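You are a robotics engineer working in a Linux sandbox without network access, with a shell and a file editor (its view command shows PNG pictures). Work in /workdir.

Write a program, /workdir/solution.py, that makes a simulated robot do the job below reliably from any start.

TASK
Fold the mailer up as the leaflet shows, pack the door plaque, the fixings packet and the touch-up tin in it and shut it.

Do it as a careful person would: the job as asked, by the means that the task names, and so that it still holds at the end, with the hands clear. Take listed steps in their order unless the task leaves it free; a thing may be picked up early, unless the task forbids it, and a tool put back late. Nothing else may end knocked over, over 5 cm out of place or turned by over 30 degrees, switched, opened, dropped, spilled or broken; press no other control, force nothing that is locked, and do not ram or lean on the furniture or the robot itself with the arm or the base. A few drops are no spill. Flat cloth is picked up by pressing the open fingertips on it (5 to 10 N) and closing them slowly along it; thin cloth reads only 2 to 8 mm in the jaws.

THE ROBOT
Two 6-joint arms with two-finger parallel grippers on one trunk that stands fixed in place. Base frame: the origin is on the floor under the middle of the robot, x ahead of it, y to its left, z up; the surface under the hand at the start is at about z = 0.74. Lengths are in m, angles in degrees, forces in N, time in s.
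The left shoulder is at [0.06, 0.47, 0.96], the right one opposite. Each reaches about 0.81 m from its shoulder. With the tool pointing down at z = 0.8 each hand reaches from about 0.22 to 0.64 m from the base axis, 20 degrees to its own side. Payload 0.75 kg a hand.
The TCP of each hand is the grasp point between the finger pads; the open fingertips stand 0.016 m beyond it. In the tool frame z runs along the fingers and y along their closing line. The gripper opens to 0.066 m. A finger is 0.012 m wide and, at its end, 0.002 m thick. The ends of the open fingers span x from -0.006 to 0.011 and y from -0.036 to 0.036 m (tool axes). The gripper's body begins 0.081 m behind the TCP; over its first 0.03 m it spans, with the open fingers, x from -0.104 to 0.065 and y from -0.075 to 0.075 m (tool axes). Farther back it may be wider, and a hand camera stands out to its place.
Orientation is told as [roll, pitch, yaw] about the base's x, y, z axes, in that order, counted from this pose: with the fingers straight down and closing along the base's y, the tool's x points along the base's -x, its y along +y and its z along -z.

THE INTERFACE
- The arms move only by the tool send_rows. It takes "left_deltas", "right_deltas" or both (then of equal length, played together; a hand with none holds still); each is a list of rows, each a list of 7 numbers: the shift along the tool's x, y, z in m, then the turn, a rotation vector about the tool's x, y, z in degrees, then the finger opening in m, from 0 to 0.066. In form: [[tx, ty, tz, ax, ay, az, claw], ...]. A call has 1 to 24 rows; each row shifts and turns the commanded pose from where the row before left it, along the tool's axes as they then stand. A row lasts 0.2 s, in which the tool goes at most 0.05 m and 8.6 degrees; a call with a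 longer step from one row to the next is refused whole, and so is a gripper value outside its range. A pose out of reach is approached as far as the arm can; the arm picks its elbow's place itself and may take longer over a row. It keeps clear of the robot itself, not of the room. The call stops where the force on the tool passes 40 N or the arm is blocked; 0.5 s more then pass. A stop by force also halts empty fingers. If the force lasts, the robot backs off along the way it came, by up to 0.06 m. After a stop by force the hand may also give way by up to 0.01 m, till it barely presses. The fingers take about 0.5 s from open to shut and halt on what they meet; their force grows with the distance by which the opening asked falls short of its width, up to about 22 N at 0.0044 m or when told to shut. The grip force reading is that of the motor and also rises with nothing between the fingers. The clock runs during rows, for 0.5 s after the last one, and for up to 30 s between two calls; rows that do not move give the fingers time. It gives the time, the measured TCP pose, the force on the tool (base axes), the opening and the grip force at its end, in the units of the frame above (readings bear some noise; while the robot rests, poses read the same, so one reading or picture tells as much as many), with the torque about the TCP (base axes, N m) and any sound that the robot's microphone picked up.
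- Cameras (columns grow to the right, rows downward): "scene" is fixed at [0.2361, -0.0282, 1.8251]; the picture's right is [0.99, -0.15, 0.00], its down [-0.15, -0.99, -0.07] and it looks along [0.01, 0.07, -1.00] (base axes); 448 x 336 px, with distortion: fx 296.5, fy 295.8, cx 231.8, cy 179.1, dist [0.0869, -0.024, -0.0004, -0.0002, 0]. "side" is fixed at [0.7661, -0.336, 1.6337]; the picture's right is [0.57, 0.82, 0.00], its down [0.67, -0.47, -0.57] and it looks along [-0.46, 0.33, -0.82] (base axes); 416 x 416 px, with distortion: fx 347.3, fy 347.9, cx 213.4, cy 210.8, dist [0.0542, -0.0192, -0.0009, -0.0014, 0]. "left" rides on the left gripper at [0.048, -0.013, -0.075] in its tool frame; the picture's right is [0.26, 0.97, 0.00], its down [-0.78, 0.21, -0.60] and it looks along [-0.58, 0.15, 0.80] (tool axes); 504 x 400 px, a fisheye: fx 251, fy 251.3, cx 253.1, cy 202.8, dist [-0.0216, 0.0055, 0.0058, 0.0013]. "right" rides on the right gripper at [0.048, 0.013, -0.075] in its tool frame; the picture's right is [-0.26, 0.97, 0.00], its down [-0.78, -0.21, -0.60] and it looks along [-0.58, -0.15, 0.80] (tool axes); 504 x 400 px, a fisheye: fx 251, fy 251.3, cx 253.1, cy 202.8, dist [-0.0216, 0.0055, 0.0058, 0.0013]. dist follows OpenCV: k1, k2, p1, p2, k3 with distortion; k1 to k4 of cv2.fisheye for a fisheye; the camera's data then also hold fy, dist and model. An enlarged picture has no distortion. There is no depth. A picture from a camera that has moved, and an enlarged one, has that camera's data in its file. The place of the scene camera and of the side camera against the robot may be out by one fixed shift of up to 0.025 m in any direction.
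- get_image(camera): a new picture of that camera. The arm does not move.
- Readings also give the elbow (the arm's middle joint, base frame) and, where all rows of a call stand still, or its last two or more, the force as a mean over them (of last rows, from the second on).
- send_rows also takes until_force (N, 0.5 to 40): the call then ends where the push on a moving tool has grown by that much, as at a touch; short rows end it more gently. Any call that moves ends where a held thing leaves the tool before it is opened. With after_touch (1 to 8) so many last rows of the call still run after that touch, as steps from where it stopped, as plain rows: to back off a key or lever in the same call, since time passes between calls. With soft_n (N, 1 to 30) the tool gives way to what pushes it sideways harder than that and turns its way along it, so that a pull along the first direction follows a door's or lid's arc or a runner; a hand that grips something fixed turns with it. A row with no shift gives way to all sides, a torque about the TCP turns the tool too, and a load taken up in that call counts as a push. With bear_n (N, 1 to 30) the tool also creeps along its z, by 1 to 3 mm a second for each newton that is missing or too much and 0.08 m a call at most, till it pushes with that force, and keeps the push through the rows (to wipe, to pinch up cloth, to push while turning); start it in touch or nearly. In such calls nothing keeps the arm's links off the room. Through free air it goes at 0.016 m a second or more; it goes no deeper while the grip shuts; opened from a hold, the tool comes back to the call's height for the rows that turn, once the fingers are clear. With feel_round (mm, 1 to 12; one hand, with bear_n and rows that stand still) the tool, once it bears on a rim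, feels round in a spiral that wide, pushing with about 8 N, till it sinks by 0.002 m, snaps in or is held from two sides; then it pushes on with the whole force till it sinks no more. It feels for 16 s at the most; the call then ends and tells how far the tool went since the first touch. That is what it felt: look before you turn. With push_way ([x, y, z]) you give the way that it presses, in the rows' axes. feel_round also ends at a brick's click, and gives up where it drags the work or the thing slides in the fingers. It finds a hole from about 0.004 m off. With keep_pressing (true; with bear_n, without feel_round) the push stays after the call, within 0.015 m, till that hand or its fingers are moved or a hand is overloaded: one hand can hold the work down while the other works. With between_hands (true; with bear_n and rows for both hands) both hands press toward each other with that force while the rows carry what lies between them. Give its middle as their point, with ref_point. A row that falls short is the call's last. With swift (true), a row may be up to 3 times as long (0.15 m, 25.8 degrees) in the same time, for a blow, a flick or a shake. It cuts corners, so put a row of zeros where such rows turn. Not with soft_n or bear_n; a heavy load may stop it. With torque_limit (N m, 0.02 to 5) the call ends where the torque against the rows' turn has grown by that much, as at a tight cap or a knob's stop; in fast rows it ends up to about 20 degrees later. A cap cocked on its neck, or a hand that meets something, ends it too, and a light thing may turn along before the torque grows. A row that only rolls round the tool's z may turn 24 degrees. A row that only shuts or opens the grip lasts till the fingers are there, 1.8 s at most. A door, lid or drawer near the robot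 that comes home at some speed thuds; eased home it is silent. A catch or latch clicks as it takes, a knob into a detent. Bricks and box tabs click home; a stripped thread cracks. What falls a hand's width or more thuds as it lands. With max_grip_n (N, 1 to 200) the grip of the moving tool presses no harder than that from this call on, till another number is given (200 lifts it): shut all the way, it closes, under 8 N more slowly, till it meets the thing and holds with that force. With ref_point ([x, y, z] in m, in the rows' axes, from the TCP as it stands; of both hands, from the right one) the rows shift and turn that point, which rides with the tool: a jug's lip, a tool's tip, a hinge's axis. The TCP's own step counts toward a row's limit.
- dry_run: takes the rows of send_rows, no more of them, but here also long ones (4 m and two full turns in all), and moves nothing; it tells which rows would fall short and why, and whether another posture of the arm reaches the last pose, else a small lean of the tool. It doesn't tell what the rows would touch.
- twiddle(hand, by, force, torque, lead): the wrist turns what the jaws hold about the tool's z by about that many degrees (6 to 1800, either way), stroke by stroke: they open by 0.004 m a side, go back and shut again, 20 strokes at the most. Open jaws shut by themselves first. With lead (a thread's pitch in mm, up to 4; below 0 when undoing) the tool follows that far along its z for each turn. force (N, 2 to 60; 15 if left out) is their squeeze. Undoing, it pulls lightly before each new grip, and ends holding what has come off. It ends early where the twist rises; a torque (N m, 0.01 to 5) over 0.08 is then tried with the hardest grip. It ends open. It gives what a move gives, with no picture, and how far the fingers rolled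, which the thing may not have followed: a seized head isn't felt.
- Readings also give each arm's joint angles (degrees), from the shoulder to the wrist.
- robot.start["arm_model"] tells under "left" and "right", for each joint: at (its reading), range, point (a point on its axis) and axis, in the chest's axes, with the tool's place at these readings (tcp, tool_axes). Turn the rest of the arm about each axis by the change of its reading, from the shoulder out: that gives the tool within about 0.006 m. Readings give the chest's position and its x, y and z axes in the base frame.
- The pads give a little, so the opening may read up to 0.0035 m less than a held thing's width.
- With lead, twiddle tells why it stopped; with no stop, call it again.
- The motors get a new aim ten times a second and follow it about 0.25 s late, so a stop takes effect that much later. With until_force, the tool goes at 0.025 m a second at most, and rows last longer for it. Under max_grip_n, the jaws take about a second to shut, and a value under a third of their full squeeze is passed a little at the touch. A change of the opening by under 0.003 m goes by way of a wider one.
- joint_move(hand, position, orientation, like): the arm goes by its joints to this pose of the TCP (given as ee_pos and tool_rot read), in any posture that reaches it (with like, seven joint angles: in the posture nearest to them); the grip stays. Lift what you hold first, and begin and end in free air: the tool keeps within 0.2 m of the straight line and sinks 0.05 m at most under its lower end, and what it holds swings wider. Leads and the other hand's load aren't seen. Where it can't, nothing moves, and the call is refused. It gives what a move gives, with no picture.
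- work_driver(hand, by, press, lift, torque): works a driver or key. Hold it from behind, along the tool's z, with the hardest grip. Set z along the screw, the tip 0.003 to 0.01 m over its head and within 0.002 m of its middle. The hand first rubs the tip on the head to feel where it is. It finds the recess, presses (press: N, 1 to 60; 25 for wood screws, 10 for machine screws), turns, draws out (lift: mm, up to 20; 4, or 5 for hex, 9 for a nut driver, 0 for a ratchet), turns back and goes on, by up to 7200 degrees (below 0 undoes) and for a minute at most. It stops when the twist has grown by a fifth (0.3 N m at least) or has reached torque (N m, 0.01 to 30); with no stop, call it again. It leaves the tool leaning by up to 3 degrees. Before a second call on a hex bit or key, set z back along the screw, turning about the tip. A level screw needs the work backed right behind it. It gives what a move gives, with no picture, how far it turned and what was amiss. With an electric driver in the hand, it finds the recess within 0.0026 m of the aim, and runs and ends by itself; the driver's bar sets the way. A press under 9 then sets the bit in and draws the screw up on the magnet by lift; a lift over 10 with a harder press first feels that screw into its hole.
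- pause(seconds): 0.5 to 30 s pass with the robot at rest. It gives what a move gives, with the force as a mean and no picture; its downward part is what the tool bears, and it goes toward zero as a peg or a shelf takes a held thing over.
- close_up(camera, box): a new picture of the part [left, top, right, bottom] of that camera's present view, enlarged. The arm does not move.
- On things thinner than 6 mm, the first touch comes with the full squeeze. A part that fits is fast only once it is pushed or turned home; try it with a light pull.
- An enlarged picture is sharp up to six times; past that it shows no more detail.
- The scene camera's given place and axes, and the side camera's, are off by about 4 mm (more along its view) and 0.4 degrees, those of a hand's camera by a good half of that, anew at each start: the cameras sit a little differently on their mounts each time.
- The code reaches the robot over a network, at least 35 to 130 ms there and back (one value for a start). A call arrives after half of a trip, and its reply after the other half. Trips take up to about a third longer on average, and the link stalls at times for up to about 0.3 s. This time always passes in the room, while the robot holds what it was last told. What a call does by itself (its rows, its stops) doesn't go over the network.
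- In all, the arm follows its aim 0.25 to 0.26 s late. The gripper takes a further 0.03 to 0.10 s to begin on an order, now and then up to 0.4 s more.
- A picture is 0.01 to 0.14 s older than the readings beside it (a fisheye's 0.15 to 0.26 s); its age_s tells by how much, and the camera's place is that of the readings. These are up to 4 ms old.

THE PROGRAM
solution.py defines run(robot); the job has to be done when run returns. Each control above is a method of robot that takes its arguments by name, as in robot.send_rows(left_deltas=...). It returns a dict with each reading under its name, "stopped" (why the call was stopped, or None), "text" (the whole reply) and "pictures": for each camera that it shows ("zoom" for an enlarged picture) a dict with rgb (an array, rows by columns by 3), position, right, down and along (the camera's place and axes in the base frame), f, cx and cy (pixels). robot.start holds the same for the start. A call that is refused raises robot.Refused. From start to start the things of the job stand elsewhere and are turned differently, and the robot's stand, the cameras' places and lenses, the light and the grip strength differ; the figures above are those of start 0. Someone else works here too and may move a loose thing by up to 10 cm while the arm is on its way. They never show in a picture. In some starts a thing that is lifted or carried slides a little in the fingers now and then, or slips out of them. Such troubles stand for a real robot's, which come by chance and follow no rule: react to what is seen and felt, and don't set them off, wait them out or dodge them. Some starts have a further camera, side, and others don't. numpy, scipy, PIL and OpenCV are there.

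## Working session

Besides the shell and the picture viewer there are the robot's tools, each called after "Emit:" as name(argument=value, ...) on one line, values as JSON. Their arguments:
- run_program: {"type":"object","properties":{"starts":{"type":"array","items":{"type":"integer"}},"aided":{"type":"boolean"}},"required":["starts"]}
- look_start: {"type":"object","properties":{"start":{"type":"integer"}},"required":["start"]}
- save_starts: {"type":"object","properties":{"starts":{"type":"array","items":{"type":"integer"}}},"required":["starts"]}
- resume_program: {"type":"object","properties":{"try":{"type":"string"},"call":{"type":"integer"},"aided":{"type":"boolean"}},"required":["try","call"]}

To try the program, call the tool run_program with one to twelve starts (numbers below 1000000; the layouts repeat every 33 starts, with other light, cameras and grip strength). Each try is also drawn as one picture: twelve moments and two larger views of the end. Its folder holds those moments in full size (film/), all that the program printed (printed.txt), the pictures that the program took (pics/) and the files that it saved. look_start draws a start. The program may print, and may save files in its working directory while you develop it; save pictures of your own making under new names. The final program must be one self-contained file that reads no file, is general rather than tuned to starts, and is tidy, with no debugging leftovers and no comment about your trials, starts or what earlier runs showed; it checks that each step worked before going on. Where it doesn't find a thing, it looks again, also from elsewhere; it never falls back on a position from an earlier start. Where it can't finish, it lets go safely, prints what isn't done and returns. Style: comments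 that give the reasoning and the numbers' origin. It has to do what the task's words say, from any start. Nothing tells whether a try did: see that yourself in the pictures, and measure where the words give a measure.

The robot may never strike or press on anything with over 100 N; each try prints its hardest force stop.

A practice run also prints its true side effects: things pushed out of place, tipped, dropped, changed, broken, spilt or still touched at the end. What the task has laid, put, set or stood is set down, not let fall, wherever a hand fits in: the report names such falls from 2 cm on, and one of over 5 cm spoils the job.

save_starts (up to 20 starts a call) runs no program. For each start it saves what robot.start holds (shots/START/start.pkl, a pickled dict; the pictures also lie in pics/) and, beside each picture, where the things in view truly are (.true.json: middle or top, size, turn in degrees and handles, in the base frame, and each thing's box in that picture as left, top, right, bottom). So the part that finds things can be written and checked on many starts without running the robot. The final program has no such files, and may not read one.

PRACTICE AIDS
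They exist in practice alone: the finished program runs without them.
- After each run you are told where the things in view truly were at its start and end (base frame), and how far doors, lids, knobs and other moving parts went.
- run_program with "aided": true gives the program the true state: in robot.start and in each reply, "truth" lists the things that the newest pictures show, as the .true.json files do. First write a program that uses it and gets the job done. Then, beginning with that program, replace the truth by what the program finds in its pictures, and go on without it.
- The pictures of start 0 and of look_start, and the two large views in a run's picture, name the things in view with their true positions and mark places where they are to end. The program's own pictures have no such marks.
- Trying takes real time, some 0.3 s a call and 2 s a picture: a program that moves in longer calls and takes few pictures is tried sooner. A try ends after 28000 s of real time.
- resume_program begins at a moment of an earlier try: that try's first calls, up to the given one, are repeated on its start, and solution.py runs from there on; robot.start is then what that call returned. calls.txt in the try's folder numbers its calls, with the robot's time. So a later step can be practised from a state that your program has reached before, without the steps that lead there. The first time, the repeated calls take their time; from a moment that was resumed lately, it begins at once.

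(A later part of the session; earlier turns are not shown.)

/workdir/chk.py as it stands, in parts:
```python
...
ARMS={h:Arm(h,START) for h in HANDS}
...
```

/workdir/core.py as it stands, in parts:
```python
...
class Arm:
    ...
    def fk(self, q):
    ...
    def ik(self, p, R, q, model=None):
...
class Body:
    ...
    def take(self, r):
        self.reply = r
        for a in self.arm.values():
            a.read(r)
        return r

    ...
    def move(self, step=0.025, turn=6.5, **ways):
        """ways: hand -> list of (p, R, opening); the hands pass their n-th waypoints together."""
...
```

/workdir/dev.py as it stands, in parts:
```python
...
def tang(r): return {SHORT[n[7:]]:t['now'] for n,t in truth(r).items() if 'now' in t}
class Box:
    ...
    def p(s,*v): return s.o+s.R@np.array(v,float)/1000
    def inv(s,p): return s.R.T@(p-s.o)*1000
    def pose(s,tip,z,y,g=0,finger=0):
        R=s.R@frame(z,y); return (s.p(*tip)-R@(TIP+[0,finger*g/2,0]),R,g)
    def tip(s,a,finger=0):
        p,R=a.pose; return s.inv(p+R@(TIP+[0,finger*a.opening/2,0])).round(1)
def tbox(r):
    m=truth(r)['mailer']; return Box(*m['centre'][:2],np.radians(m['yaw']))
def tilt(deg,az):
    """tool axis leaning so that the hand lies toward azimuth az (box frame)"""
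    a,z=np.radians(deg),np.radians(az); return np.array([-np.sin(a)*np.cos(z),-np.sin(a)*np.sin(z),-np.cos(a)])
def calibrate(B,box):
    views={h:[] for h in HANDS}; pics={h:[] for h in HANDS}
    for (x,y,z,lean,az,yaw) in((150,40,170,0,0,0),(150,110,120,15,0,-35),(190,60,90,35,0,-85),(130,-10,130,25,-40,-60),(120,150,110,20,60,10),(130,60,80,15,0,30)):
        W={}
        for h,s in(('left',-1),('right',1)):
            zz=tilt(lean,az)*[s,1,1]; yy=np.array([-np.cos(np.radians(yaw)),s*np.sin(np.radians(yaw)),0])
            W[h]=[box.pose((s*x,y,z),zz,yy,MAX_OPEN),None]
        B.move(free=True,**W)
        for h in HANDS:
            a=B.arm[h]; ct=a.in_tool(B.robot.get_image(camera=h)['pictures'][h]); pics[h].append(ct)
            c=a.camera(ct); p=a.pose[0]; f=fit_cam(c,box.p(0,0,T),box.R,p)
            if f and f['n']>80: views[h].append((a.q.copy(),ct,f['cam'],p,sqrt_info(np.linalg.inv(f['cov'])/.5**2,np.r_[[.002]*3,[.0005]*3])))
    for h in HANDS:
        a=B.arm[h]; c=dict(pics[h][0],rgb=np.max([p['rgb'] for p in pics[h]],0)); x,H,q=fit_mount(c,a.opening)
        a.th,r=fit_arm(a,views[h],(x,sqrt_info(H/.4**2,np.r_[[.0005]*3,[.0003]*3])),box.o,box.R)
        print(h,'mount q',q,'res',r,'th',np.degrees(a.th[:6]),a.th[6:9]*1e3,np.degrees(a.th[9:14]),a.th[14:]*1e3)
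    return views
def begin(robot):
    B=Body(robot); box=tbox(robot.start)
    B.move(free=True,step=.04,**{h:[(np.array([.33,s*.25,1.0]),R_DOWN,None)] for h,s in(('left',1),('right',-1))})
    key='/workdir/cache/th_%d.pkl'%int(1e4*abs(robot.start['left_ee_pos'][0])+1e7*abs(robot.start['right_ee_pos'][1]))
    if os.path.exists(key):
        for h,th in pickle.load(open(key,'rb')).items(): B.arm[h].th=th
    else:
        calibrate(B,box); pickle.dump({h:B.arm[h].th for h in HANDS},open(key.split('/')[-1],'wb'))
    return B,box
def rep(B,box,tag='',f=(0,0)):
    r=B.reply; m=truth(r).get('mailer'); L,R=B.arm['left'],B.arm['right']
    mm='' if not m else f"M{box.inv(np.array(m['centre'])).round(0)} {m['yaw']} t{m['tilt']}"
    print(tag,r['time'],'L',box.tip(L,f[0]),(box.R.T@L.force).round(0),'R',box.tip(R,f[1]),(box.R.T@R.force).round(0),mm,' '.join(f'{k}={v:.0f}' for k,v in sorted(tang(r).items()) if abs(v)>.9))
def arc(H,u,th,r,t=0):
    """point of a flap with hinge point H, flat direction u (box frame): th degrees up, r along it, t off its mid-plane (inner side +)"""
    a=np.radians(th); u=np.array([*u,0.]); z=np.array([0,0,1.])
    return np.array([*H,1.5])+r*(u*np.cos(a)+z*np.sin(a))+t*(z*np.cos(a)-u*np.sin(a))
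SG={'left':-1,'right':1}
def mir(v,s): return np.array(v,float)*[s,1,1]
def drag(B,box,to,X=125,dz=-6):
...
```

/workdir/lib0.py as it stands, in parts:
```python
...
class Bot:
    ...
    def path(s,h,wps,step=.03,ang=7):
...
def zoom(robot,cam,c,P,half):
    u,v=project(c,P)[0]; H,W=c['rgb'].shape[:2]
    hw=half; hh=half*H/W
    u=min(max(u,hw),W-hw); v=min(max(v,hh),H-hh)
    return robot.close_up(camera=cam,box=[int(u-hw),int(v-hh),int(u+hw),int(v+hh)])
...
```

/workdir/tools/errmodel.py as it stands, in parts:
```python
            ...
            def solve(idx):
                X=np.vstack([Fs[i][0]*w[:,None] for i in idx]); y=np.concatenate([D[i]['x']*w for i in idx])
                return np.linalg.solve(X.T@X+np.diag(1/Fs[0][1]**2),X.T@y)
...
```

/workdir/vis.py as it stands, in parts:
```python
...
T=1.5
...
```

Emit:
run_program(starts=[27], aided=true)

```text
start 27: the program ran to its end; ended at 85 s after 70 calls; force stops 0; side effects: mailer is still touched; picture: runs/019_start27/film.png
truly, at the start (base frame, m): mailer middle [0.324, -0.002, 0.741], turned -87.0 degrees; door plaque middle [0.3, 0.336, 0.748], turned 127.0 degrees; mailer inside top [0.328, -0.002, 0.743], turned -87.0 degrees; fixings packet middle [0.381, -0.291, 0.748], turned 132.0 degrees; touch-up tin middle [0.486, -0.314, 0.748], turned -162.0 degrees; mailer left back ear middle [0.403, 0.116, 0.741], turned to 0.0 degrees (shut 90.0, open 0.0); mailer left lid wing middle [0.49, 0.112, 0.741], turned to 0.0 degrees (shut 90.0, open 0.0); mailer left outer wall middle [0.317, 0.124, 0.741], turned to -0.0 degrees (shut 90.0, open 0.0); mailer left wall top middle [0.316, 0.16, 0.741], turned to 0.0 degrees (shut 90.0, open 0.0); mailer back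 wall middle [0.41, 0.002, 0.741], turned to -0.0 degrees (shut 90.0, open 0.0); mailer left inner wall middle [0.314, 0.195, 0.741], turned to 0.0 degrees (shut 90.0, open 0.0); mailer lid middle [0.495, 0.006, 0.741], turned to -0.0 degrees (shut 90.0, open 0.0); mailer left front ear middle [0.233, 0.107, 0.741], turned to -0.0 degrees (shut 90.0, open 0.0); mailer tuck flap middle [0.576, 0.011, 0.741], turned to -0.0 degrees (shut 90.0, open 0.0); mailer front wall middle [0.238, -0.006, 0.741], turned to 0.0 degrees (shut 90.0, open 0.0); mailer right back ear middle [0.414, -0.111, 0.741], turned to 0.0 degrees (shut 90.0, open 0.0)
truly, at the end (base frame, m): mailer middle [0.329, 0.003, 0.741], turned -88.0 degrees; door plaque middle [0.3, 0.336, 0.748], turned 127.0 degrees; mailer inside top [0.333, 0.004, 0.743], turned -88.0 degrees; fixings packet middle [0.381, -0.291, 0.748], turned 132.0 degrees; touch-up tin middle [0.486, -0.314, 0.748], turned -162.0 degrees; mailer left inner wall middle [0.323, 0.2, 0.743], turned to 1.0 degrees (shut 90.0, open 0.0); mailer left wall top middle [0.324, 0.165, 0.742], turned to 0.9 degrees (shut 90.0, open 0.0); mailer back wall middle [0.416, 0.006, 0.741], turned to 0.0 degrees (shut 90.0, open 0.0); mailer front wall middle [0.243, 0.001, 0.742], turned to 0.1 degrees (shut 90.0, open 0.0); mailer left outer wall middle [0.325, 0.129, 0.742], turned to 0.3 degrees (shut 90.0, open 0.0); mailer right outer wall middle [0.333, -0.122, 0.742], turned to 0.2 degrees (shut 90.0, open 0.0); mailer right back ear middle [0.418, -0.107, 0.742], turned to 0.0 degrees (shut 90.0, open 0.0); mailer right front ear middle [0.248, -0.113, 0.742], turned to 0.0 degrees (shut 90.0, open 0.0); mailer left back ear middle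 [0.411, 0.12, 0.742], turned to 0.0 degrees (shut 90.0, open 0.0); mailer left front ear middle [0.24, 0.114, 0.742], turned to 0.0 degrees (shut 90.0, open 0.0); mailer right wall top middle [0.335, -0.158, 0.742], turned to -0.0 degrees (shut 90.0, open 0.0)
truly, parts that move: mailer left back ear turns from 90 (shut) to 0 (open) degrees: 0 at the start, 0 to 0 on the way, 0 at the end; mailer left lid wing turns from 90 (shut) to 0 (open) degrees: 0 at the start, 0 to 0 on the way, 0 at the end; mailer left outer wall turns from 90 (shut) to 0 (open) degrees: -0 at the start, -0 to 2.8 on the way, 0.3 at the end; mailer left wall top turns from 90 (shut) to 0 (open) degrees: 0 at the start, -0.3 to 4.3 on the way, 0.9 at the end; mailer back wall turns from 90 (shut) to 0 (open) degrees: -0 at the start, -0 to -0 on the way, 0 at the end; mailer left inner wall turns from 90 (shut) to 0 (open) degrees: 0 at the start, 0 to 4.1 on the way, 1 at the end; mailer lid turns from 90 (shut) to 0 (open) degrees: -0 at the start, -0 to -0 on the way, -0 at the end; mailer left front ear turns from 90 (shut) to 0 (open) degrees: -0 at the start, -0 to -0 on the way, 0 at the end
closed 18 5 [-231.4    1.2] [-228.6   -0.1] [-20. -11.  12.] [([-228.8, 3.6], 3.5), ([-228.6, 7.7], 7.4)] {'innerL': 1.1, 'topL': 1.1}
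closed 26 5 [-232.3    1.2] [-227.5   -0.1] [-18. -13.  13.] [([-227.6, 3.2], 5.8), ([-227.4, 7.0], 9.4)] {'innerL': 1.1, 'topL': 1.0}
inner 0 5 [-230.8    2.7] [-229.2    3.2] [-25. -17.  23.] [([-222.2, 5.2], 0.1), ([-221.1, 9.9], 0.1)] {}
inner 15 5 [-231.8   -0.1] [-226.6    0.1] [-16. -11.  12.] [([-226.5, 3.8], 3.4), ([-226.5, 8.9], 8.4)] {'innerL': 1.2, 'topL': 1.1}
inner 15 2.5 [-232.   -0.] [-231.6   -0.2] [-21. -14.  20.] [([-226.2, 3.5], 5.4), ([-225.9, 8.6], 10.3)] {'innerL': 1.2, 'topL': 1.1}
inner 30 2.5 [-230.1    0.6] [-229.3    0.5] [-22. -14.  19.] [([-226.2, 3.8], 4.9), ([-226.2, 8.5], 9.3)] {'innerL': 1.2, 'topL': 1.1}
+x 12 5 [-235.8    0.8] [-234.     0.6] [-23. -16.  21.] [([-232.0, 2.1], 5.8), ([-231.5, 7.5], 11.0)] {'innerL': 0.9, 'topL': 0.8}
-x 20 5 [-235.     1.4] [-232.7    1.7] [-24. -14.  22.] [([-231.8, 1.6], 1.9), ([-231.5, 6.5], 6.3)] {'innerL': 0.9, 'topL': 0.9}
-x 5 5 [-234.4   -0.3] [-233.9   -0.4] [-21. -13.  16.] [([-233.4, 1.7], 5.0), ([-232.7, 7.3], 10.5)] {'innerL': 1.0, 'topL': 0.9}
```

```bash
cd /workdir; cat > solution.py <<'EOF'
import sys; sys.path.insert(0,'/workdir')
from dev import *
def run(robot):
    B,box=begin(robot); sd=robot.start['pictures']['side']; f=(0,0)
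    box=drag(B,box,Box(.30,0,np.radians(-90)))
    def both(x,pts,l=18): return {h:[box.pose((s*x,p[1],p[2]),mir(tilt(l,-10),s),[-1,0,0]) for p in pts] for h,s in SG.items()}
    A=lambda th,r=180:arc((0,54),(0,1),th,r)
    B.move(**both(90,[(0,234,60),(0,234,30)]),free=True); robot.get_image(camera='scene'); robot.get_image(camera='side')
    B.move(**both(86,[(0,234,8)]),step=.01,free=True); rep(B,box,'',f)
    B.move(**both(84,[(0,234,-6)]),step=.004); rep(B,box,'down',f)
    B.move(**both(72,[(0,234,-5)]),step=.004); rep(B,box,'in',f)
    for z in(-2,1,4,7): B.move(**both(72,[(0,234,z)]),step=.0015); rep(B,box,z,f)
    B.move(**both(72,[A(t) for t in(3,5,7,10)])); rep(B,box,10,f)
    for a,b in((15,31),(35,61),(65,91),(95,111)):
        B.move(**both(72,[A(t) for t in range(a,b,5)])); rep(B,box,b-1,f)
        if b in(31,111): zoom(robot,'side',sd,box.p(0,60,80),110)
    B.move(**both(95,[A(110)]),step=.01); rep(B,box,'off',f)
    B.take(robot.pause(seconds=20)); rep(B,box,'  wait',f)
    zoom(robot,'side',sd,box.p(0,60,80),110)
EOF
```

```text
(no output)
```

Emit:
run_program(starts=[27], aided=true)

```text
start 27: the program ran to its end; ended at 51 s after 27 calls; force stops 0; side effects: none; picture: runs/020_start27/film.png
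truly, at the start (base frame, m): mailer middle [0.324, -0.002, 0.741], turned -87.0 degrees; door plaque middle [0.3, 0.336, 0.748], turned 127.0 degrees; mailer inside top [0.328, -0.002, 0.743], turned -87.0 degrees; fixings packet middle [0.381, -0.291, 0.748], turned 132.0 degrees; touch-up tin middle [0.486, -0.314, 0.748], turned -162.0 degrees; mailer left back ear middle [0.403, 0.116, 0.741], turned to 0.0 degrees (shut 90.0, open 0.0); mailer left lid wing middle [0.49, 0.112, 0.741], turned to 0.0 degrees (shut 90.0, open 0.0); mailer left outer wall middle [0.317, 0.124, 0.741], turned to -0.0 degrees (shut 90.0, open 0.0); mailer left wall top middle [0.316, 0.16, 0.741], turned to 0.0 degrees (shut 90.0, open 0.0); mailer back wall middle [0.41, 0.002, 0.741], turned to -0.0 degrees (shut 90.0, open 0.0); mailer left inner wall middle [0.314, 0.195, 0.741], turned to 0.0 degrees (shut 90.0, open 0.0); mailer lid middle [0.495, 0.006, 0.741], turned to -0.0 degrees (shut 90.0, open 0.0); mailer left front ear middle [0.233, 0.107, 0.741], turned to -0.0 degrees (shut 90.0, open 0.0); mailer tuck flap middle [0.576, 0.011, 0.741], turned to -0.0 degrees (shut 90.0, open 0.0); mailer front wall middle [0.238, -0.006, 0.741], turned to 0.0 degrees (shut 90.0, open 0.0); mailer right back ear middle [0.414, -0.111, 0.741], turned to 0.0 degrees (shut 90.0, open 0.0)
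truly, at the end (base frame, m): mailer middle [0.305, -0.003, 0.742], turned -90.0 degrees; door plaque middle [0.3, 0.336, 0.748], turned 127.0 degrees; mailer inside top [0.309, -0.003, 0.743], turned -90.0 degrees; fixings packet middle [0.381, -0.291, 0.748], turned 132.0 degrees; touch-up tin middle [0.486, -0.314, 0.748], turned -162.0 degrees; mailer right outer wall middle [0.304, -0.129, 0.742], turned to 0.2 degrees (shut 90.0, open 0.0); mailer left outer wall middle [0.305, 0.123, 0.742], turned to -0.0 degrees (shut 90.0, open 0.0); mailer right wall top middle [0.304, -0.164, 0.742], turned to 0.5 degrees (shut 90.0, open 0.0); mailer left wall top middle [0.305, 0.159, 0.742], turned to 0.6 degrees (shut 90.0, open 0.0); mailer right front ear middle [0.219, -0.116, 0.742], turned to 0.6 degrees (shut 90.0, open 0.0); mailer right back ear middle [0.39, -0.117, 0.742], turned to 0.0 degrees (shut 90.0, open 0.0); mailer left front ear middle [0.22, 0.112, 0.742], turned to 0.1 degrees (shut 90.0, open 0.0); mailer right inner wall middle [0.304, -0.2, 0.742], turned to -0.0 degrees (shut 90.0, open 0.0); mailer left back ear middle [0.39, 0.111, 0.742], turned to 0.0 degrees (shut 90.0, open 0.0); mailer left inner wall middle [0.306, 0.195, 0.742], turned to -0.0 degrees (shut 90.0, open 0.0); mailer front wall middle [0.219, -0.002, 0.742], turned to 0.1 degrees (shut 90.0, open 0.0)
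truly, parts that move: mailer left back ear turns from 90 (shut) to 0 (open) degrees: 0 at the start, 0 to 0 on the way, 0 at the end; mailer left lid wing turns from 90 (shut) to 0 (open) degrees: 0 at the start, 0 to 0 on the way, 0 at the end; mailer left outer wall turns from 90 (shut) to 0 (open) degrees: -0 at the start, -0.1 to -0 on the way, -0 at the end; mailer left wall top turns from 90 (shut) to 0 (open) degrees: 0 at the start, 0 to 0.6 on the way, 0.6 at the end; mailer back wall turns from 90 (shut) to 0 (open) degrees: -0 at the start, -0 to 0.1 on the way, 0 at the end; mailer left inner wall turns from 90 (shut) to 0 (open) degrees: 0 at the start, 0 to 0 on the way, -0 at the end; mailer lid turns from 90 (shut) to 0 (open) degrees: -0 at the start, -0 to 0.1 on the way, 0.1 at the end; mailer left front ear turns from 90 (shut) to 0 (open) degrees: -0 at the start, -0 to 0.1 on the way, 0.1 at the end
press 6.5 L [-126.6   -1.7    3.1] [-22. -14.  28.] R [124.6   0.2   3.5] [ 9. -7. 25.] M[0. 0. 1.] -87.0 t0 
dragged 7.9 L [-122.5    7.7    3.9] [ 8. 10. -1.] R [123.8  11.8   4.1] [-4. 11.  4.] M[ 1. 12.  1.] -89.0 t0 
up 9.1 L [-124.5    0.4   13.1] [  8.   7. -10.] R [127.3   0.4  10.4] [-8.  7. -9.] M[2. 7. 2.] -90.0 t0 
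 14.5 L [-85.3 233.8   7.3] [-13. -20.   6.] R [ 85.4 234.7   6.1] [ 13. -19.   5.] M[0. 0. 2.] -90.0 t0 
down 15.9 L [-82.9 235.    1.2] [-5. -3. 12.] R [ 82.3 236.9   1.4] [  9. -10.   9.] M[0. 0. 2.] -90.0 t0 
in 17.4 L [-77.3 237.8   1.2] [-21. -24.  11.] R [ 78.3 238.5   1.3] [ 20. -21.  11.] M[0. 0. 1.] -90.0 t0 
-2 18.3 L [-76.  237.3   1.9] [-4.  2.  0.] R [ 77.8 237.6   1.5] [ 8. -5. -4.] M[-0. -1.  2.] -90.0 t0 
1 19.3 L [-75.9 237.2   2.1] [ 5. 13. -3.] R [ 77.9 237.    1.7] [-12.  22.  -7.] M[-0. -1.  2.] -90.0 t0 
4 20.3 L [-76.  236.4   2.7] [ 6. 15. -9.] R [ 77.7 235.6   1.8] [-1.  5. -6.] M[ 1. -2.  2.] -90.0 t0 
7 21.3 L [-76.  236.1   5.8] [ 15.  26. -10.] R [ 77.8 235.3   2.5] [-6. 14. -8.] M[ 1. -2.  4.] -90.0 t1 
10 22.7 L [-70.9 230.4  33.4] [16. 24. -8.] R [ 71.8 231.2  31.7] [-15.  22.  -7.] M[ 1. -2.  2.] -90.0 t0 
30 24.1 L [-71.5 209.8  93.8] [16. 21. -4.] R [ 71.4 210.8  90.8] [-15.  20.  -4.] M[ 1. -2.  2.] -90.0 t0 
60 26.0 L [-69.5 145.2 160.4] [13. 19. -0.] R [ 71.3 146.7 158.2] [-14.  16.  -1.] M[ 1. -2.  2.] -90.0 t0 
90 27.9 L [-70.7  55.8 184.2] [13. 14. -0.] R [ 71.4  54.6 181.3] [-13.  12.  -0.] M[ 1. -2.  2.] -90.0 t0 
110 29.3 L [-70.7  -5.3 172.9] [13. 11. -0.] R [ 71.   -4.7 172. ] [-12.   9.  -1.] M[ 1. -2.  2.] -90.0 t0 
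off 30.5 L [-94.4  -6.4 173.9] [12. 10. -1.] R [ 94.3  -6.9 171.4] [-13.   9.   0.] M[ 1. -2.  2.] -90.0 t0 
  wait 51.1 L [-95.9  -6.5 176.1] [ 4.  4. -4.] R [ 95.5  -7.  173. ] [-6.  4. -3.] M[ 1. -2.  2.] -90.0 t0
```

```bash
cd /workdir; cat > solution.py <<'EOF'
import sys; sys.path.insert(0,'/workdir')
from dev import *
def run(robot):
    B,box=begin(robot); sd=robot.start['pictures']['side']; f=(0,0)
    box=drag(B,box,Box(.30,0,np.radians(-90)))
    L=lambda h:box.pose((45,10,h),tilt(30,190),[-1,0,0])
    R=lambda p:box.pose(p,tilt(20,0),[-1,0,0])
    A=lambda th,r:R(arc((95,118.9),(0,1),th,r))
    B.move(left=[L(60),L(30)],right=[R((95,224,60)),R((95,224,30))],free=True); robot.get_image(camera='scene'); robot.get_image(camera='side')
    B.move(left=[L(10)],right=[R((95,223,8))],step=.01,free=True); rep(B,box,'',f)
    B.move(left=[L(-6)],right=[R((95,222,-5))],step=.004); rep(B,box,'down',f)
    B.move(right=[R((95,212,-4))],step=.004); rep(B,box,'in',f)
    B.move(right=[R((95,212,8))],step=.002); rep(B,box,'8',f)
    for a,b in((6,16),(18,31),(33,46)):
        B.move(right=[A(t,93) for t in range(a,b,3)]); rep(B,box,b-1,f)
    zoom(robot,'side',sd,box.p(0,150,40),90)
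    B.move(right=[A(45,110)],step=.005); rep(B,box,'off',f)
    B.take(robot.pause(seconds=10)); rep(B,box,'  wait',f)
    zoom(robot,'side',sd,box.p(0,150,40),90)
EOF
```

```text
(no output)
```

Emit:
run_program(starts=[27], aided=true)

```text
start 27: the program ran to its end; ended at 36 s after 21 calls; force stops 0; side effects: mailer is still touched; picture: runs/021_start27/film.png
truly, at the start (base frame, m): mailer middle [0.324, -0.002, 0.741], turned -87.0 degrees; door plaque middle [0.3, 0.336, 0.748], turned 127.0 degrees; mailer inside top [0.328, -0.002, 0.743], turned -87.0 degrees; fixings packet middle [0.381, -0.291, 0.748], turned 132.0 degrees; touch-up tin middle [0.486, -0.314, 0.748], turned -162.0 degrees; mailer left back ear middle [0.403, 0.116, 0.741], turned to 0.0 degrees (shut 90.0, open 0.0); mailer left lid wing middle [0.49, 0.112, 0.741], turned to 0.0 degrees (shut 90.0, open 0.0); mailer left outer wall middle [0.317, 0.124, 0.741], turned to -0.0 degrees (shut 90.0, open 0.0); mailer left wall top middle [0.316, 0.16, 0.741], turned to 0.0 degrees (shut 90.0, open 0.0); mailer back wall middle [0.41, 0.002, 0.741], turned to -0.0 degrees (shut 90.0, open 0.0); mailer left inner wall middle [0.314, 0.195, 0.741], turned to 0.0 degrees (shut 90.0, open 0.0); mailer lid middle [0.495, 0.006, 0.741], turned to -0.0 degrees (shut 90.0, open 0.0); mailer left front ear middle [0.233, 0.107, 0.741], turned to -0.0 degrees (shut 90.0, open 0.0); mailer tuck flap middle [0.576, 0.011, 0.741], turned to -0.0 degrees (shut 90.0, open 0.0); mailer front wall middle [0.238, -0.006, 0.741], turned to 0.0 degrees (shut 90.0, open 0.0); mailer right back ear middle [0.414, -0.111, 0.741], turned to 0.0 degrees (shut 90.0, open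 0.0)
truly, at the end (base frame, m): mailer middle [0.308, -0.008, 0.741], turned -90.0 degrees; door plaque middle [0.3, 0.336, 0.748], turned 127.0 degrees; mailer inside top [0.312, -0.008, 0.743], turned -90.0 degrees; fixings packet middle [0.381, -0.291, 0.748], turned 132.0 degrees; touch-up tin middle [0.486, -0.314, 0.748], turned -162.0 degrees; mailer back wall middle [0.395, -0.007, 0.742], turned to 0.0 degrees (shut 90.0, open 0.0); mailer right outer wall middle [0.309, -0.134, 0.742], turned to 0.0 degrees (shut 90.0, open 0.0); mailer right lid wing middle [0.48, -0.113, 0.742], turned to -0.0 degrees (shut 90.0, open 0.0); mailer right back ear middle [0.394, -0.121, 0.742], turned to 0.0 degrees (shut 90.0, open 0.0); mailer front wall middle [0.222, -0.008, 0.742], turned to 0.1 degrees (shut 90.0, open 0.0); mailer right front ear middle [0.224, -0.122, 0.742], turned to 0.0 degrees (shut 90.0, open 0.0); mailer right wall top middle [0.309, -0.17, 0.742], turned to 0.5 degrees (shut 90.0, open 0.0); mailer lid middle [0.48, -0.007, 0.742], turned to -0.0 degrees (shut 90.0, open 0.0); mailer tuck flap middle [0.561, -0.007, 0.742], turned to 0.0 degrees (shut 90.0, open 0.0); mailer right inner wall middle [0.309, -0.205, 0.742], turned to -0.0 degrees (shut 90.0, open 0.0); mailer left outer wall middle [0.308, 0.118, 0.742], turned to 0.1 degrees (shut 90.0, open 0.0)
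truly, parts that move: mailer left back ear turns from 90 (shut) to 0 (open) degrees: 0 at the start, 0 to 0 on the way, 0 at the end; mailer left lid wing turns from 90 (shut) to 0 (open) degrees: 0 at the start, 0 to 0 on the way, 0 at the end; mailer left outer wall turns from 90 (shut) to 0 (open) degrees: -0 at the start, -0.1 to 0.1 on the way, 0.1 at the end; mailer left wall top turns from 90 (shut) to 0 (open) degrees: 0 at the start, 0 to 0.5 on the way, 0.5 at the end; mailer back wall turns from 90 (shut) to 0 (open) degrees: -0 at the start, -0 to -0 on the way, 0 at the end; mailer left inner wall turns from 90 (shut) to 0 (open) degrees: 0 at the start, 0 to 0 on the way, -0 at the end; mailer lid turns from 90 (shut) to 0 (open) degrees: -0 at the start, -0 to -0 on the way, -0 at the end; mailer left front ear turns from 90 (shut) to 0 (open) degrees: -0 at the start, -0 to -0 on the way, 0 at the end
press 6.5 L [-125.2   -1.3    3.1] [-17. -10.  27.] R [124.7   0.3   3.7] [ 8. -7. 26.] M[0. 0. 1.] -87.0 t0 
dragged 7.9 L [-122.2    8.6    3.9] [ 7. 11.  0.] R [124.2  11.5   4.3] [-5. 11.  1.] M[ 2. 13.  1.] -89.0 t0 
up 9.1 L [-125.1    0.2   12.7] [  6.   5. -11.] R [127.    0.4  10.4] [-8.  6. -8.] M[2. 7. 2.] -90.0 t0 
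 14.6 L [43.1 10.4  8.3] [-12.  -8.   8.] R [ 95.4 224.1   6.2] [ 2. -4.  5.] M[0. 0. 2.] -90.0 t0 
down 16.0 L [48.9 14.2  4.9] [-13.  -8.  14.] R [ 94.5 226.2   1. ] [-4. 10. 10.] M[4. 1. 1.] -90.0 t0 
in 17.3 L [49.9 13.9  4.8] [-13.  -8.  14.] R [ 96.6 220.9   1.1] [-11.  24.  -6.] M[4. 1. 1.] -90.0 t0 
8 19.1 L [50.5 14.1  5. ] [-10.  -7.  12.] R [ 94.8 212.    7.6] [-13.  18.  -8.] M[5. 1. 1.] -90.0 t0 
15 20.5 L [50.8 14.2  5. ] [-9. -6. 13.] R [ 95.1 209.4  24.2] [-12.  19.  -7.] M[5. 1. 1.] -90.0 t0 
30 22.1 L [50.9 14.4  5. ] [-8. -5. 12.] R [ 94.7 199.4  46. ] [-12.  19.  -7.] M[5. 1. 1.] -90.0 t0 
45 23.7 L [51.1 14.5  5. ] [-9. -5. 12.] R [ 94.3 186.5  66.2] [-13.  19.  -4.] M[5. 1. 1.] -90.0 t0 
off 25.1 L [51.  14.3  4.7] [-8. -5. 11.] R [ 94.8 197.6  81.3] [ 11. -17.  -1.] M[5. 1. 1.] -90.0 t0 
  wait 35.7 L [51.7 14.8  4.8] [-5. -3. 11.] R [ 94.6 198.9  81.2] [ 5. -9.  1.] M[6. 1. 1.] -90.0 t0
```

```bash
cd /workdir; cat >> dev.py <<'EOF'
LOG=[]
_take=Body.take
def take(s,r):
    _take(s,r)
    for h,a in s.arm.items():
        qc=a.ik(*a.aim,a.q,a.fk); J=a.fk(a.q)[2]
        if qc is not None: LOG.append((h,r['time'],a.q.copy(),qc,a.goal_q.copy(),a.side.copy(),J.T@np.r_[r[h+'_torque'],r[h+'_wrist_force']]))
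    pickle.dump(LOG,open('log.pkl','wb'))
    return r
Body.take=take
EOF
cat > solution.py <<'EOF'
import sys; sys.path.insert(0,'/workdir')
from dev import *
def run(robot):
    B,box=begin(robot); sd=robot.start['pictures']['side']; f=(0,-1)
    box=drag(B,box,Box(.30,0,np.radians(-90)))
    L=lambda h:box.pose((0,10,h),tilt(15,180),[0,1,0],.066)
    R=lambda p:box.pose(p,tilt(25,0),[-1,0,0],.04,-1)
    B.move(left=[L(60),L(30)],right=[R((145,180,60)),R((145,180,30))],free=True); robot.get_image(camera='scene'); robot.get_image(camera='side')
    B.move(left=[L(10)],free=True); B.move(left=[L(-6)],step=.004); box=tbox(B.reply)
    for X,Y in((137.3,180),(77,234)):
        B.move(right=[R((X+6,Y,30)),R((X+6,Y,8))],step=.01,free=True)
        B.move(right=[R((X+5,Y,-4))],step=.004); rep(B,box,'down',f)
        B.move(right=[R((X-6,Y,-3))],step=.004); rep(B,box,'in',f)
        for z in(1,5,10): B.move(right=[R((X-6,Y,z))],step=.002); rep(B,box,z,f)
        if Y>200:
            for t in(10,20,30):
                B.move(right=[R(arc((X-6,54),(0,1),u,180)) for u in(t-6,t-3,t)]); rep(B,box,t,f)
            zoom(robot,'side',sd,box.p(0,150,40),90)
        B.move(right=[R(np.array(box.tip(B.arm['right'],-1))+[15,0,0])],step=.005); rep(B,box,'off',f)
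        B.move(right=[R(np.array(box.tip(B.arm['right'],-1))+[0,0,30])],step=.01)
EOF
```

```text
(no output)
```

Emit:
run_program(starts=[27], aided=true)

```text
start 27: the program ran to its end; ended at 42 s after 32 calls; force stops 0; side effects: mailer is still touched; picture: runs/022_start27/film.png
truly, at the start (base frame, m): mailer middle [0.324, -0.002, 0.741], turned -87.0 degrees; door plaque middle [0.3, 0.336, 0.748], turned 127.0 degrees; mailer inside top [0.328, -0.002, 0.743], turned -87.0 degrees; fixings packet middle [0.381, -0.291, 0.748], turned 132.0 degrees; touch-up tin middle [0.486, -0.314, 0.748], turned -162.0 degrees; mailer left back ear middle [0.403, 0.116, 0.741], turned to 0.0 degrees (shut 90.0, open 0.0); mailer left lid wing middle [0.49, 0.112, 0.741], turned to 0.0 degrees (shut 90.0, open 0.0); mailer left outer wall middle [0.317, 0.124, 0.741], turned to -0.0 degrees (shut 90.0, open 0.0); mailer left wall top middle [0.316, 0.16, 0.741], turned to 0.0 degrees (shut 90.0, open 0.0); mailer back wall middle [0.41, 0.002, 0.741], turned to -0.0 degrees (shut 90.0, open 0.0); mailer left inner wall middle [0.314, 0.195, 0.741], turned to 0.0 degrees (shut 90.0, open 0.0); mailer lid middle [0.495, 0.006, 0.741], turned to -0.0 degrees (shut 90.0, open 0.0); mailer left front ear middle [0.233, 0.107, 0.741], turned to -0.0 degrees (shut 90.0, open 0.0); mailer tuck flap middle [0.576, 0.011, 0.741], turned to -0.0 degrees (shut 90.0, open 0.0); mailer front wall middle [0.238, -0.006, 0.741], turned to 0.0 degrees (shut 90.0, open 0.0); mailer right back ear middle [0.414, -0.111, 0.741], turned to 0.0 degrees (shut 90.0, open 0.0)
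truly, at the end (base frame, m): mailer middle [0.311, -0.009, 0.741], turned -89.0 degrees; door plaque middle [0.3, 0.336, 0.748], turned 127.0 degrees; mailer inside top [0.315, -0.009, 0.743], turned -89.0 degrees; fixings packet middle [0.381, -0.291, 0.748], turned 132.0 degrees; touch-up tin middle [0.486, -0.314, 0.748], turned -162.0 degrees; mailer back wall middle [0.398, -0.007, 0.741], turned to -0.0 degrees (shut 90.0, open 0.0); mailer front wall middle [0.225, -0.01, 0.742], turned to 0.1 degrees (shut 90.0, open 0.0); mailer left outer wall middle [0.309, 0.117, 0.741], turned to 0.0 degrees (shut 90.0, open 0.0); mailer right outer wall middle [0.313, -0.135, 0.742], turned to 0.1 degrees (shut 90.0, open 0.0); mailer left back ear middle [0.395, 0.106, 0.742], turned to 0.0 degrees (shut 90.0, open 0.0); mailer right back ear middle [0.398, -0.121, 0.742], turned to 0.0 degrees (shut 90.0, open 0.0); mailer left front ear middle [0.224, 0.104, 0.742], turned to 0.0 degrees (shut 90.0, open 0.0); mailer right front ear middle [0.228, -0.124, 0.742], turned to 0.0 degrees (shut 90.0, open 0.0); mailer right lid wing middle [0.484, -0.112, 0.742], turned to 0.0 degrees (shut 90.0, open 0.0); mailer left wall top middle [0.309, 0.153, 0.742], turned to 0.5 degrees (shut 90.0, open 0.0); mailer lid middle [0.483, -0.006, 0.741], turned to -0.0 degrees (shut 90.0, open 0.0)
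truly, parts that move: mailer left back ear turns from 90 (shut) to 0 (open) degrees: 0 at the start, 0 to 0 on the way, 0 at the end; mailer left lid wing turns from 90 (shut) to 0 (open) degrees: 0 at the start, 0 to 0 on the way, 0 at the end; mailer left outer wall turns from 90 (shut) to 0 (open) degrees: -0 at the start, -0.1 to -0 on the way, 0 at the end; mailer left wall top turns from 90 (shut) to 0 (open) degrees: 0 at the start, 0 to 0.6 on the way, 0.5 at the end; mailer back wall turns from 90 (shut) to 0 (open) degrees: -0 at the start, -0 to 0.3 on the way, -0 at the end; mailer left inner wall turns from 90 (shut) to 0 (open) degrees: 0 at the start, 0 to 0 on the way, -0 at the end; mailer lid turns from 90 (shut) to 0 (open) degrees: -0 at the start, -0 to 0.1 on the way, -0 at the end; mailer left front ear turns from 90 (shut) to 0 (open) degrees: -0 at the start, -0 to -0 on the way, 0 at the end
press 6.5 L [-125.9   -2.     3. ] [-22. -14.  26.] R [124.3   0.2   3.7] [ 8. -7. 26.] M[0. 0. 1.] -87.0 t0 
dragged 7.9 L [-122.9    8.2    3.9] [ 6. 11. -1.] R [124.2  12.3   4.4] [-3. 11.  4.] M[ 2. 13.  1.] -89.0 t0 
up 9.1 L [-124.9    0.5   13.2] [  6.   6. -11.] R [126.9   0.3  10.3] [-8.  7. -8.] M[2. 8. 2.] -90.0 t0 
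down 19.2 L [-1.9  9.4  5. ] [-13.  -7.  20.] R [142.8 181.9   1.5] [  8. -10.  13.] M[ 1. -0.  1.] -90.0 t0 
in 20.6 L [-1.5  9.4  5.1] [-13.  -8.  19.] R [137.5 184.    1.3] [ 13. -12.  12.] M[ 1. -0.  1.] -90.0 t0 
1 21.6 L [-1.3  9.5  5.1] [-12.  -7.  19.] R [135.5 182.3   1.7] [ 0.  5. -8.] M[ 1. -0.  1.] -90.0 t0 
5 22.7 L [-1.1  9.8  4.9] [-10.  -6.  18.] R [134.2 180.9   4.2] [-5. 10. -8.] M[ 1. -0.  1.] -89.0 t0 
10 23.9 L [-0.9  9.9  4.9] [-11.  -6.  19.] R [130.3 180.4  11. ] [-4.  7. -8.] M[ 2. -0.  1.] -89.0 t0 
off 25.2 L [-0.8  9.9  4.9] [-11.  -6.  18.] R [143.1 182.2  11.8] [-9. 16. -6.] M[ 2. -0.  1.] -89.0 t0 
down 31.1 L [-0.2 10.3  5. ] [-9. -5. 18.] R [ 79.7 235.5   1.4] [ 17. -24.  10.] M[2. 1. 1.] -89.0 t0 
in 32.2 L [-0.  10.5  5. ] [-8. -4. 18.] R [ 73.7 238.2   1.5] [ 17. -22.   9.] M[2. 1. 1.] -89.0 t0 
1 33.3 L [ 0.1 10.5  5. ] [-9. -5. 18.] R [ 73.6 237.5   3.6] [ 1.  2. -6.] M[2. 1. 1.] -89.0 t0 
5 34.2 L [ 0.2 10.6  5. ] [-8. -4. 17.] R [ 70.8 235.1   5.8] [-10.  15.  -8.] M[2. 1. 1.] -89.0 t0 
10 35.5 L [ 0.2 10.6  5. ] [-8. -5. 18.] R [ 69.9 235.2   9.9] [-10.  15.  -8.] M[2. 1. 1.] -89.0 t0 
10 36.6 L [ 0.3 10.6  5. ] [-7. -4. 18.] R [ 69.8 232.3  34. ] [-15.  24.  -6.] M[2. 1. 1.] -89.0 t0 
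20 37.9 L [ 0.3 10.6  5. ] [-8. -3. 18.] R [ 70.6 225.   64.1] [-16.  22.  -5.] M[2. 1. 1.] -89.0 t0 
30 39.0 L [ 0.3 10.7  5. ] [-8. -4. 18.] R [ 70.3 211.   93.6] [-14.  21.  -4.] M[3. 1. 1.] -89.0 t0 
off 40.3 L [ 0.3 10.7  5. ] [-7. -3. 17.] R [ 83.3 211.2  95.4] [-16.  23.  -3.] M[3. 1. 1.] -89.0 t0
```

```bash
cd /workdir; cat > tools/stiff.py <<'EOF'
import sys,pickle,numpy as np
np.set_printoptions(precision=2,suppress=True,linewidth=200)
L=sum([pickle.load(open(f,'rb')) for f in sys.argv[1:]],[])
for h in('left','right'):
    D=[l for l in L if l[0]==h]; e=np.array([l[3]-l[2] for l in D]); t=np.array([l[6] for l in D]); q=np.array([l[2] for l in D])
    for j in range(6):
        A=np.c_[e[:,j],np.ones(len(e))]
        x=np.linalg.lstsq(A,t[:,j],rcond=None)[0]; r=t[:,j]-A@x
        A2=np.c_[A,np.sin(q[:,1]),np.sin(q[:,1]+q[:,2])]; x2=np.linalg.lstsq(A2,t[:,j],rcond=None)[0]
        print(h,j,'K,off',x,'rms',r.std().round(2),'| with sag',x2,(t[:,j]-A2@x2).std().round(2),'tau pct',np.percentile(t[:,j],[5,25,75,95]))
EOF
python3 tools/stiff.py runs/022*/log.pkl
```

```text
left 0 K,off [-150.59    0.36] rms 0.4 | with sag [-135.38   -1.89    0.92    2.18] 0.32 tau pct [-0.6  -0.03  0.39  0.52]
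left 1 K,off [-164.69   -1.  ] rms 1.01 | with sag [-161.02    3.31    0.38   -6.03] 0.89 tau pct [-7.44 -6.98 -3.1   1.51]
left 2 K,off [-305.75    1.36] rms 1.23 | with sag [-331.17   -2.74    3.6     2.75] 1.06 tau pct [-3.65 -1.47  0.51  2.39]
left 3 K,off [-5.01  0.22] rms 0.17 | with sag [-6.67 -0.69  0.64  0.72] 0.12 tau pct [-0.17  0.02  0.28  0.38]
left 4 K,off [-202.54   -1.04] rms 0.87 | with sag [-184.51    0.66    2.31   -3.71] 0.76 tau pct [-1.73  1.3   2.42  3.55]
left 5 K,off [ 1.69 -0.04] rms 0.04 | with sag [ 1.08  0.13 -0.14 -0.13] 0.03 tau pct [-0.12 -0.1  -0.05  0.03]
right 0 K,off [-96.57  -0.4 ] rms 0.94 | with sag [-100.02    0.89   -0.84   -0.84] 0.91 tau pct [-2.48 -1.45  0.15  0.73]
right 1 K,off [-73.6   -1.21] rms 1.89 | with sag [-71.41  -2.08  -0.88   1.78] 1.88 tau pct [-3.67 -1.13  1.35  3.85]
right 2 K,off [-239.45    1.02] rms 2.59 | with sag [-257.45   -0.52    4.57   -1.72] 2.44 tau pct [-5.6  -2.76  2.27  4.29]
right 3 K,off [ 3.78 -0.19] rms 0.26 | with sag [ 3.45 -0.16 -0.22  0.14] 0.25 tau pct [-0.59 -0.31  0.03  0.26]
right 4 K,off [-116.06   -1.28] rms 2.77 | with sag [-107.62    3.03    2.01   -6.68] 2.68 tau pct [-5.3  -2.57  1.45  4.01]
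right 5 K,off [2.47 0.  ] rms 0.05 | with sag [ 3.34  0.06  0.03 -0.09] 0.05 tau pct [-0.07 -0.04  0.03  0.06]
```

```bash
cd /workdir; cat > tools/stiff.py <<'EOF'
import sys,pickle; sys.path.insert(0,'/workdir')
from chk import *
L=sum([pickle.load(open(f,'rb')) for f in sys.argv[1:]],[])
for h in HANDS:
    D=[l for l in L if l[0]==h]; a=ARMS[h]
    Js=[a.fk(l[2])[2] for l in D]; W=np.array([np.linalg.solve(J.T,l[6]) for J,l in zip(Js,D)]); e=np.array([l[2]-l[3] for l in D])
    for name,M in(('pos only',lambda J:np.linalg.pinv(J[3:].T)),('first3',lambda J:np.c_[np.linalg.inv(J[3:,:3].T),np.zeros((3,3))]),('full',lambda J:np.linalg.inv(J.T)[3:]),('damped',lambda J:np.linalg.pinv(np.vstack([J[:3]*.05,J[3:]]).T,rcond=.1)[3:])):
        A=np.vstack([np.c_[M(J)*x,M(J)[:,1:3]] for J,x in zip(Js,e)]); b=W[:,3:].ravel(); x=np.linalg.lstsq(A,b,rcond=None)[0]
        print(h,name,x,(b-A@x).std().round(2))
    for l,w,x in list(zip(D,W,e))[8:30:2]: print(l[1],np.degrees(x),w[3:],w[:3],l[6])
EOF
python3 tools/stiff.py runs/022*/log.pkl
```

```text
left pos only [   156.5     152.91    383.2      82.58    439.77 154921.35     -0.56     -1.96] 1.74
left first3 [138.93 196.13 178.25   0.     0.     0.    -0.85  -0.03] 2.69
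left full [123.73 206.17 156.81  -6.79  48.05  -1.09  -0.63  -0.28] 2.41
left damped [102.28 148.49 354.47 146.07 411.85  72.28  -0.81  -1.71] 1.8
15.0 [-0.07 -0.91 -0.09 -0.76  0.53  0.45] [-2.5  5.4  4.6] [ 0.3   0.22 -0.14] [-0.09 -0.97  1.24 -0.17  1.3  -0.05]
17.8 [-0.1  -2.08 -0.2  -0.62  1.05  0.51] [-9.1 14.7 19.8] [ 0.58  0.78 -0.41] [ 0.85 -6.39  1.62  0.16  3.47 -0.12]
20.6 [-0.12 -2.1  -0.19 -0.55  0.96  0.52] [-7.8 13.4 19.1] [ 0.43  0.71 -0.36] [ 0.53 -6.53  0.98  0.19  2.97 -0.1 ]
22.7 [-0.14 -1.99 -0.37 -0.57  1.02  0.53] [-5.8 10.1 17.5] [ 0.46  0.73 -0.38] [ 0.47 -6.38  0.04  0.24  2.35 -0.11]
25.2 [-0.11 -2.   -0.32 -0.59  0.84  0.56] [-6.1 11.  18. ] [ 0.39  0.72 -0.35] [ 0.35 -6.55  0.16  0.25  2.42 -0.09]
29.6 [-0.09 -1.92 -0.51 -0.64  0.94  0.64] [-4.3  8.9 17.5] [ 0.36  0.67 -0.35] [ 0.05 -6.87 -0.78  0.24  1.85 -0.1 ]
32.2 [-0.13 -1.92 -0.49 -0.55  0.82  0.62] [-3.7  7.7 17.6] [ 0.55  0.78 -0.35] [ 0.08 -6.96 -1.08  0.28  1.8  -0.06]
34.2 [-0.11 -1.89 -0.54 -0.6   0.82  0.77] [-4.2  7.9 17.2] [ 0.41  0.66 -0.36] [ 0.27 -6.85 -0.99  0.27  1.74 -0.11]
36.6 [-0.1  -1.88 -0.57 -0.61  0.83  0.79] [-4.5  7.3 18.1] [ 0.3   0.67 -0.3 ] [ 0.51 -7.49 -1.47  0.47  1.58 -0.06]
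39.0 [-0.11 -1.87 -0.59 -0.61  0.84  0.78] [-4.1  8.  18.3] [ 0.29  0.67 -0.29] [ 0.13 -7.53 -1.4   0.39  1.6  -0.05]
41.8 [-0.12 -1.85 -0.63 -0.58  0.89  0.66] [-3.1  7.1 17.5] [ 0.31  0.68 -0.27] [-0.13 -7.33 -1.63  0.37  1.38 -0.02]
right pos only [   166.94    126.51    445.99     89.94    294.6  337676.48     -0.98     -0.03] 4.82
right first3 [139.78 141.17  61.3    0.     0.     0.    -1.91   0.37] 5.8
right full [ 231.03  127.64   12.21  429.95 -110.53 -173.07   -1.29    0.37] 5.04
right damped [149.47 139.49 462.71 161.4  345.29 268.91  -1.28   0.1 ] 5.0
15.0 [ 0.07 -0.38  0.   -0.12  0.11 -0.04] [-5.  -2.7  3.9] [-0.12  0.25  0.17] [ 0.68 -0.83  1.15 -0.05  1.34 -0.05]
17.8 [ 0.07 -0.23 -0.24 -0.41  0.78  0.67] [-11.7  -7.7   4.8] [-0.16  0.29  0.15] [ 0.72  0.46  4.02 -0.5   2.85 -0.02]
20.6 [-0.89 -0.96  0.19 -0.26  0.48  0.18] [-12.2 -12.9  12. ] [-0.2   0.23  0.04] [-1.45 -2.88  2.98 -0.69  2.91  0.06]
22.7 [-0.4   2.08 -0.08 -0.24  0.2   0.23] [10.4  5.  -7.8] [ 0.   -0.01  0.04] [-1.34  2.01 -1.87 -0.14 -2.09 -0.04]
25.2 [ 0.3   2.05 -0.72 -0.52  0.27  0.7 ] [15.5  8.9 -6.4] [-0.15  0.22  0.14] [-1.15  0.38 -4.28  0.26 -2.96 -0.04]
29.6 [ 0.07 -0.23 -0.36 -0.74  0.46  0.58] [-5.2 -4.7  4.3] [-0.22  0.2   0.13] [-0.11 -1.05  0.82 -0.17  1.45 -0.04]
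32.2 [-0.48 -0.83  0.19 -0.17 -0.14  0.18] [-21.8 -16.8   8.8] [ 0.07 -0.11 -0.09] [ 0.42 -0.24  4.46 -0.31  4.74  0.04]
34.2 [-0.11  2.72 -1.22 -0.31  0.69  0.19] [15.3  9.7 -8.1] [ 0.08 -0.23 -0.04] [-1.5   1.35 -2.43 -0.28 -3.48 -0.06]
36.6 [-0.05  2.36 -0.79 -0.05 -0.03 -0.07] [23.9 14.8 -6.2] [ 0.23 -0.22 -0.13] [-2.64 -1.06 -5.55  0.03 -5.57  0.03]
39.0 [-0.09  2.17 -0.68 -0.05  0.   -0.26] [21.4 14.1 -4.3] [ 0.21 -0.21 -0.11] [-2.23 -0.37 -5.21  0.06 -5.11  0.01]
41.8 [-0.11  2.37  0.04  0.16  0.21 -0.23] [-0.1 -0.4 -7.6] [ 0.22 -0.18 -0.11] [-0.26  4.32  2.39 -0.46  0.05  0.03]
```

```bash
cd /workdir; cat > solution.py <<'EOF'
import sys; sys.path.insert(0,'/workdir')
from dev import *
def run(robot):
    B,box=begin(robot); sd=robot.start['pictures']['side']; f=(1,0)
    box=drag(B,box,Box(.29,0.01,np.radians(-88)))
    H=lambda h:box.pose((0,10,h),tilt(15,0),[0,1,0],.066)
    L=lambda p:box.pose(p,tilt(25,180),[-1,0,0],.04,1)
    B.move(right=[H(60),H(30)],left=[L((-145,180,60))],free=True); robot.get_image(camera='scene'); robot.get_image(camera='side')
    B.move(right=[H(10)],free=True); B.move(right=[H(-10)],step=.004)
    for X,Y,d,e in((139,80,8,0),(137.3,180,15,6),(77,234,15,6)):
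        box=tbox(B.reply)
        B.move(left=[L((-X-8,Y,30)),L((-X-8,Y,8))],step=.01,free=True)
        B.move(left=[L((-X-7,Y,-4))],step=.004); rep(B,box,'down',f)
        B.move(left=[L((-X+d,Y-e,-3))],step=.004); rep(B,box,'in',f)
        for z in(0,3,6,10,15):
            B.move(left=[L((-X+d,Y-e,z))],step=.002); print(z,box.tip(B.arm['left'],1),(box.R.T@B.arm['left'].force).round(),{k:v for k,v in tang(B.reply).items() if k in('earBL','wingL','tuck','lid','back') and abs(v)>.1})
        if Y>200:
            for t in(10,20,30):
                B.move(left=[L(arc((-X+d,54),(0,1),u,180-e)) for u in(t-5,t-2,t)]); rep(B,box,t,f)
            zoom(robot,'side',sd,box.p(0,150,40),90)
        B.move(left=[L(np.array(box.tip(B.arm['left'],1))+[-15,0,0])],step=.005); rep(B,box,'off',f)
        B.move(left=[L(np.array(box.tip(B.arm['left'],1))+[0,0,30])],step=.01)
EOF
```

```text
(no output)
```

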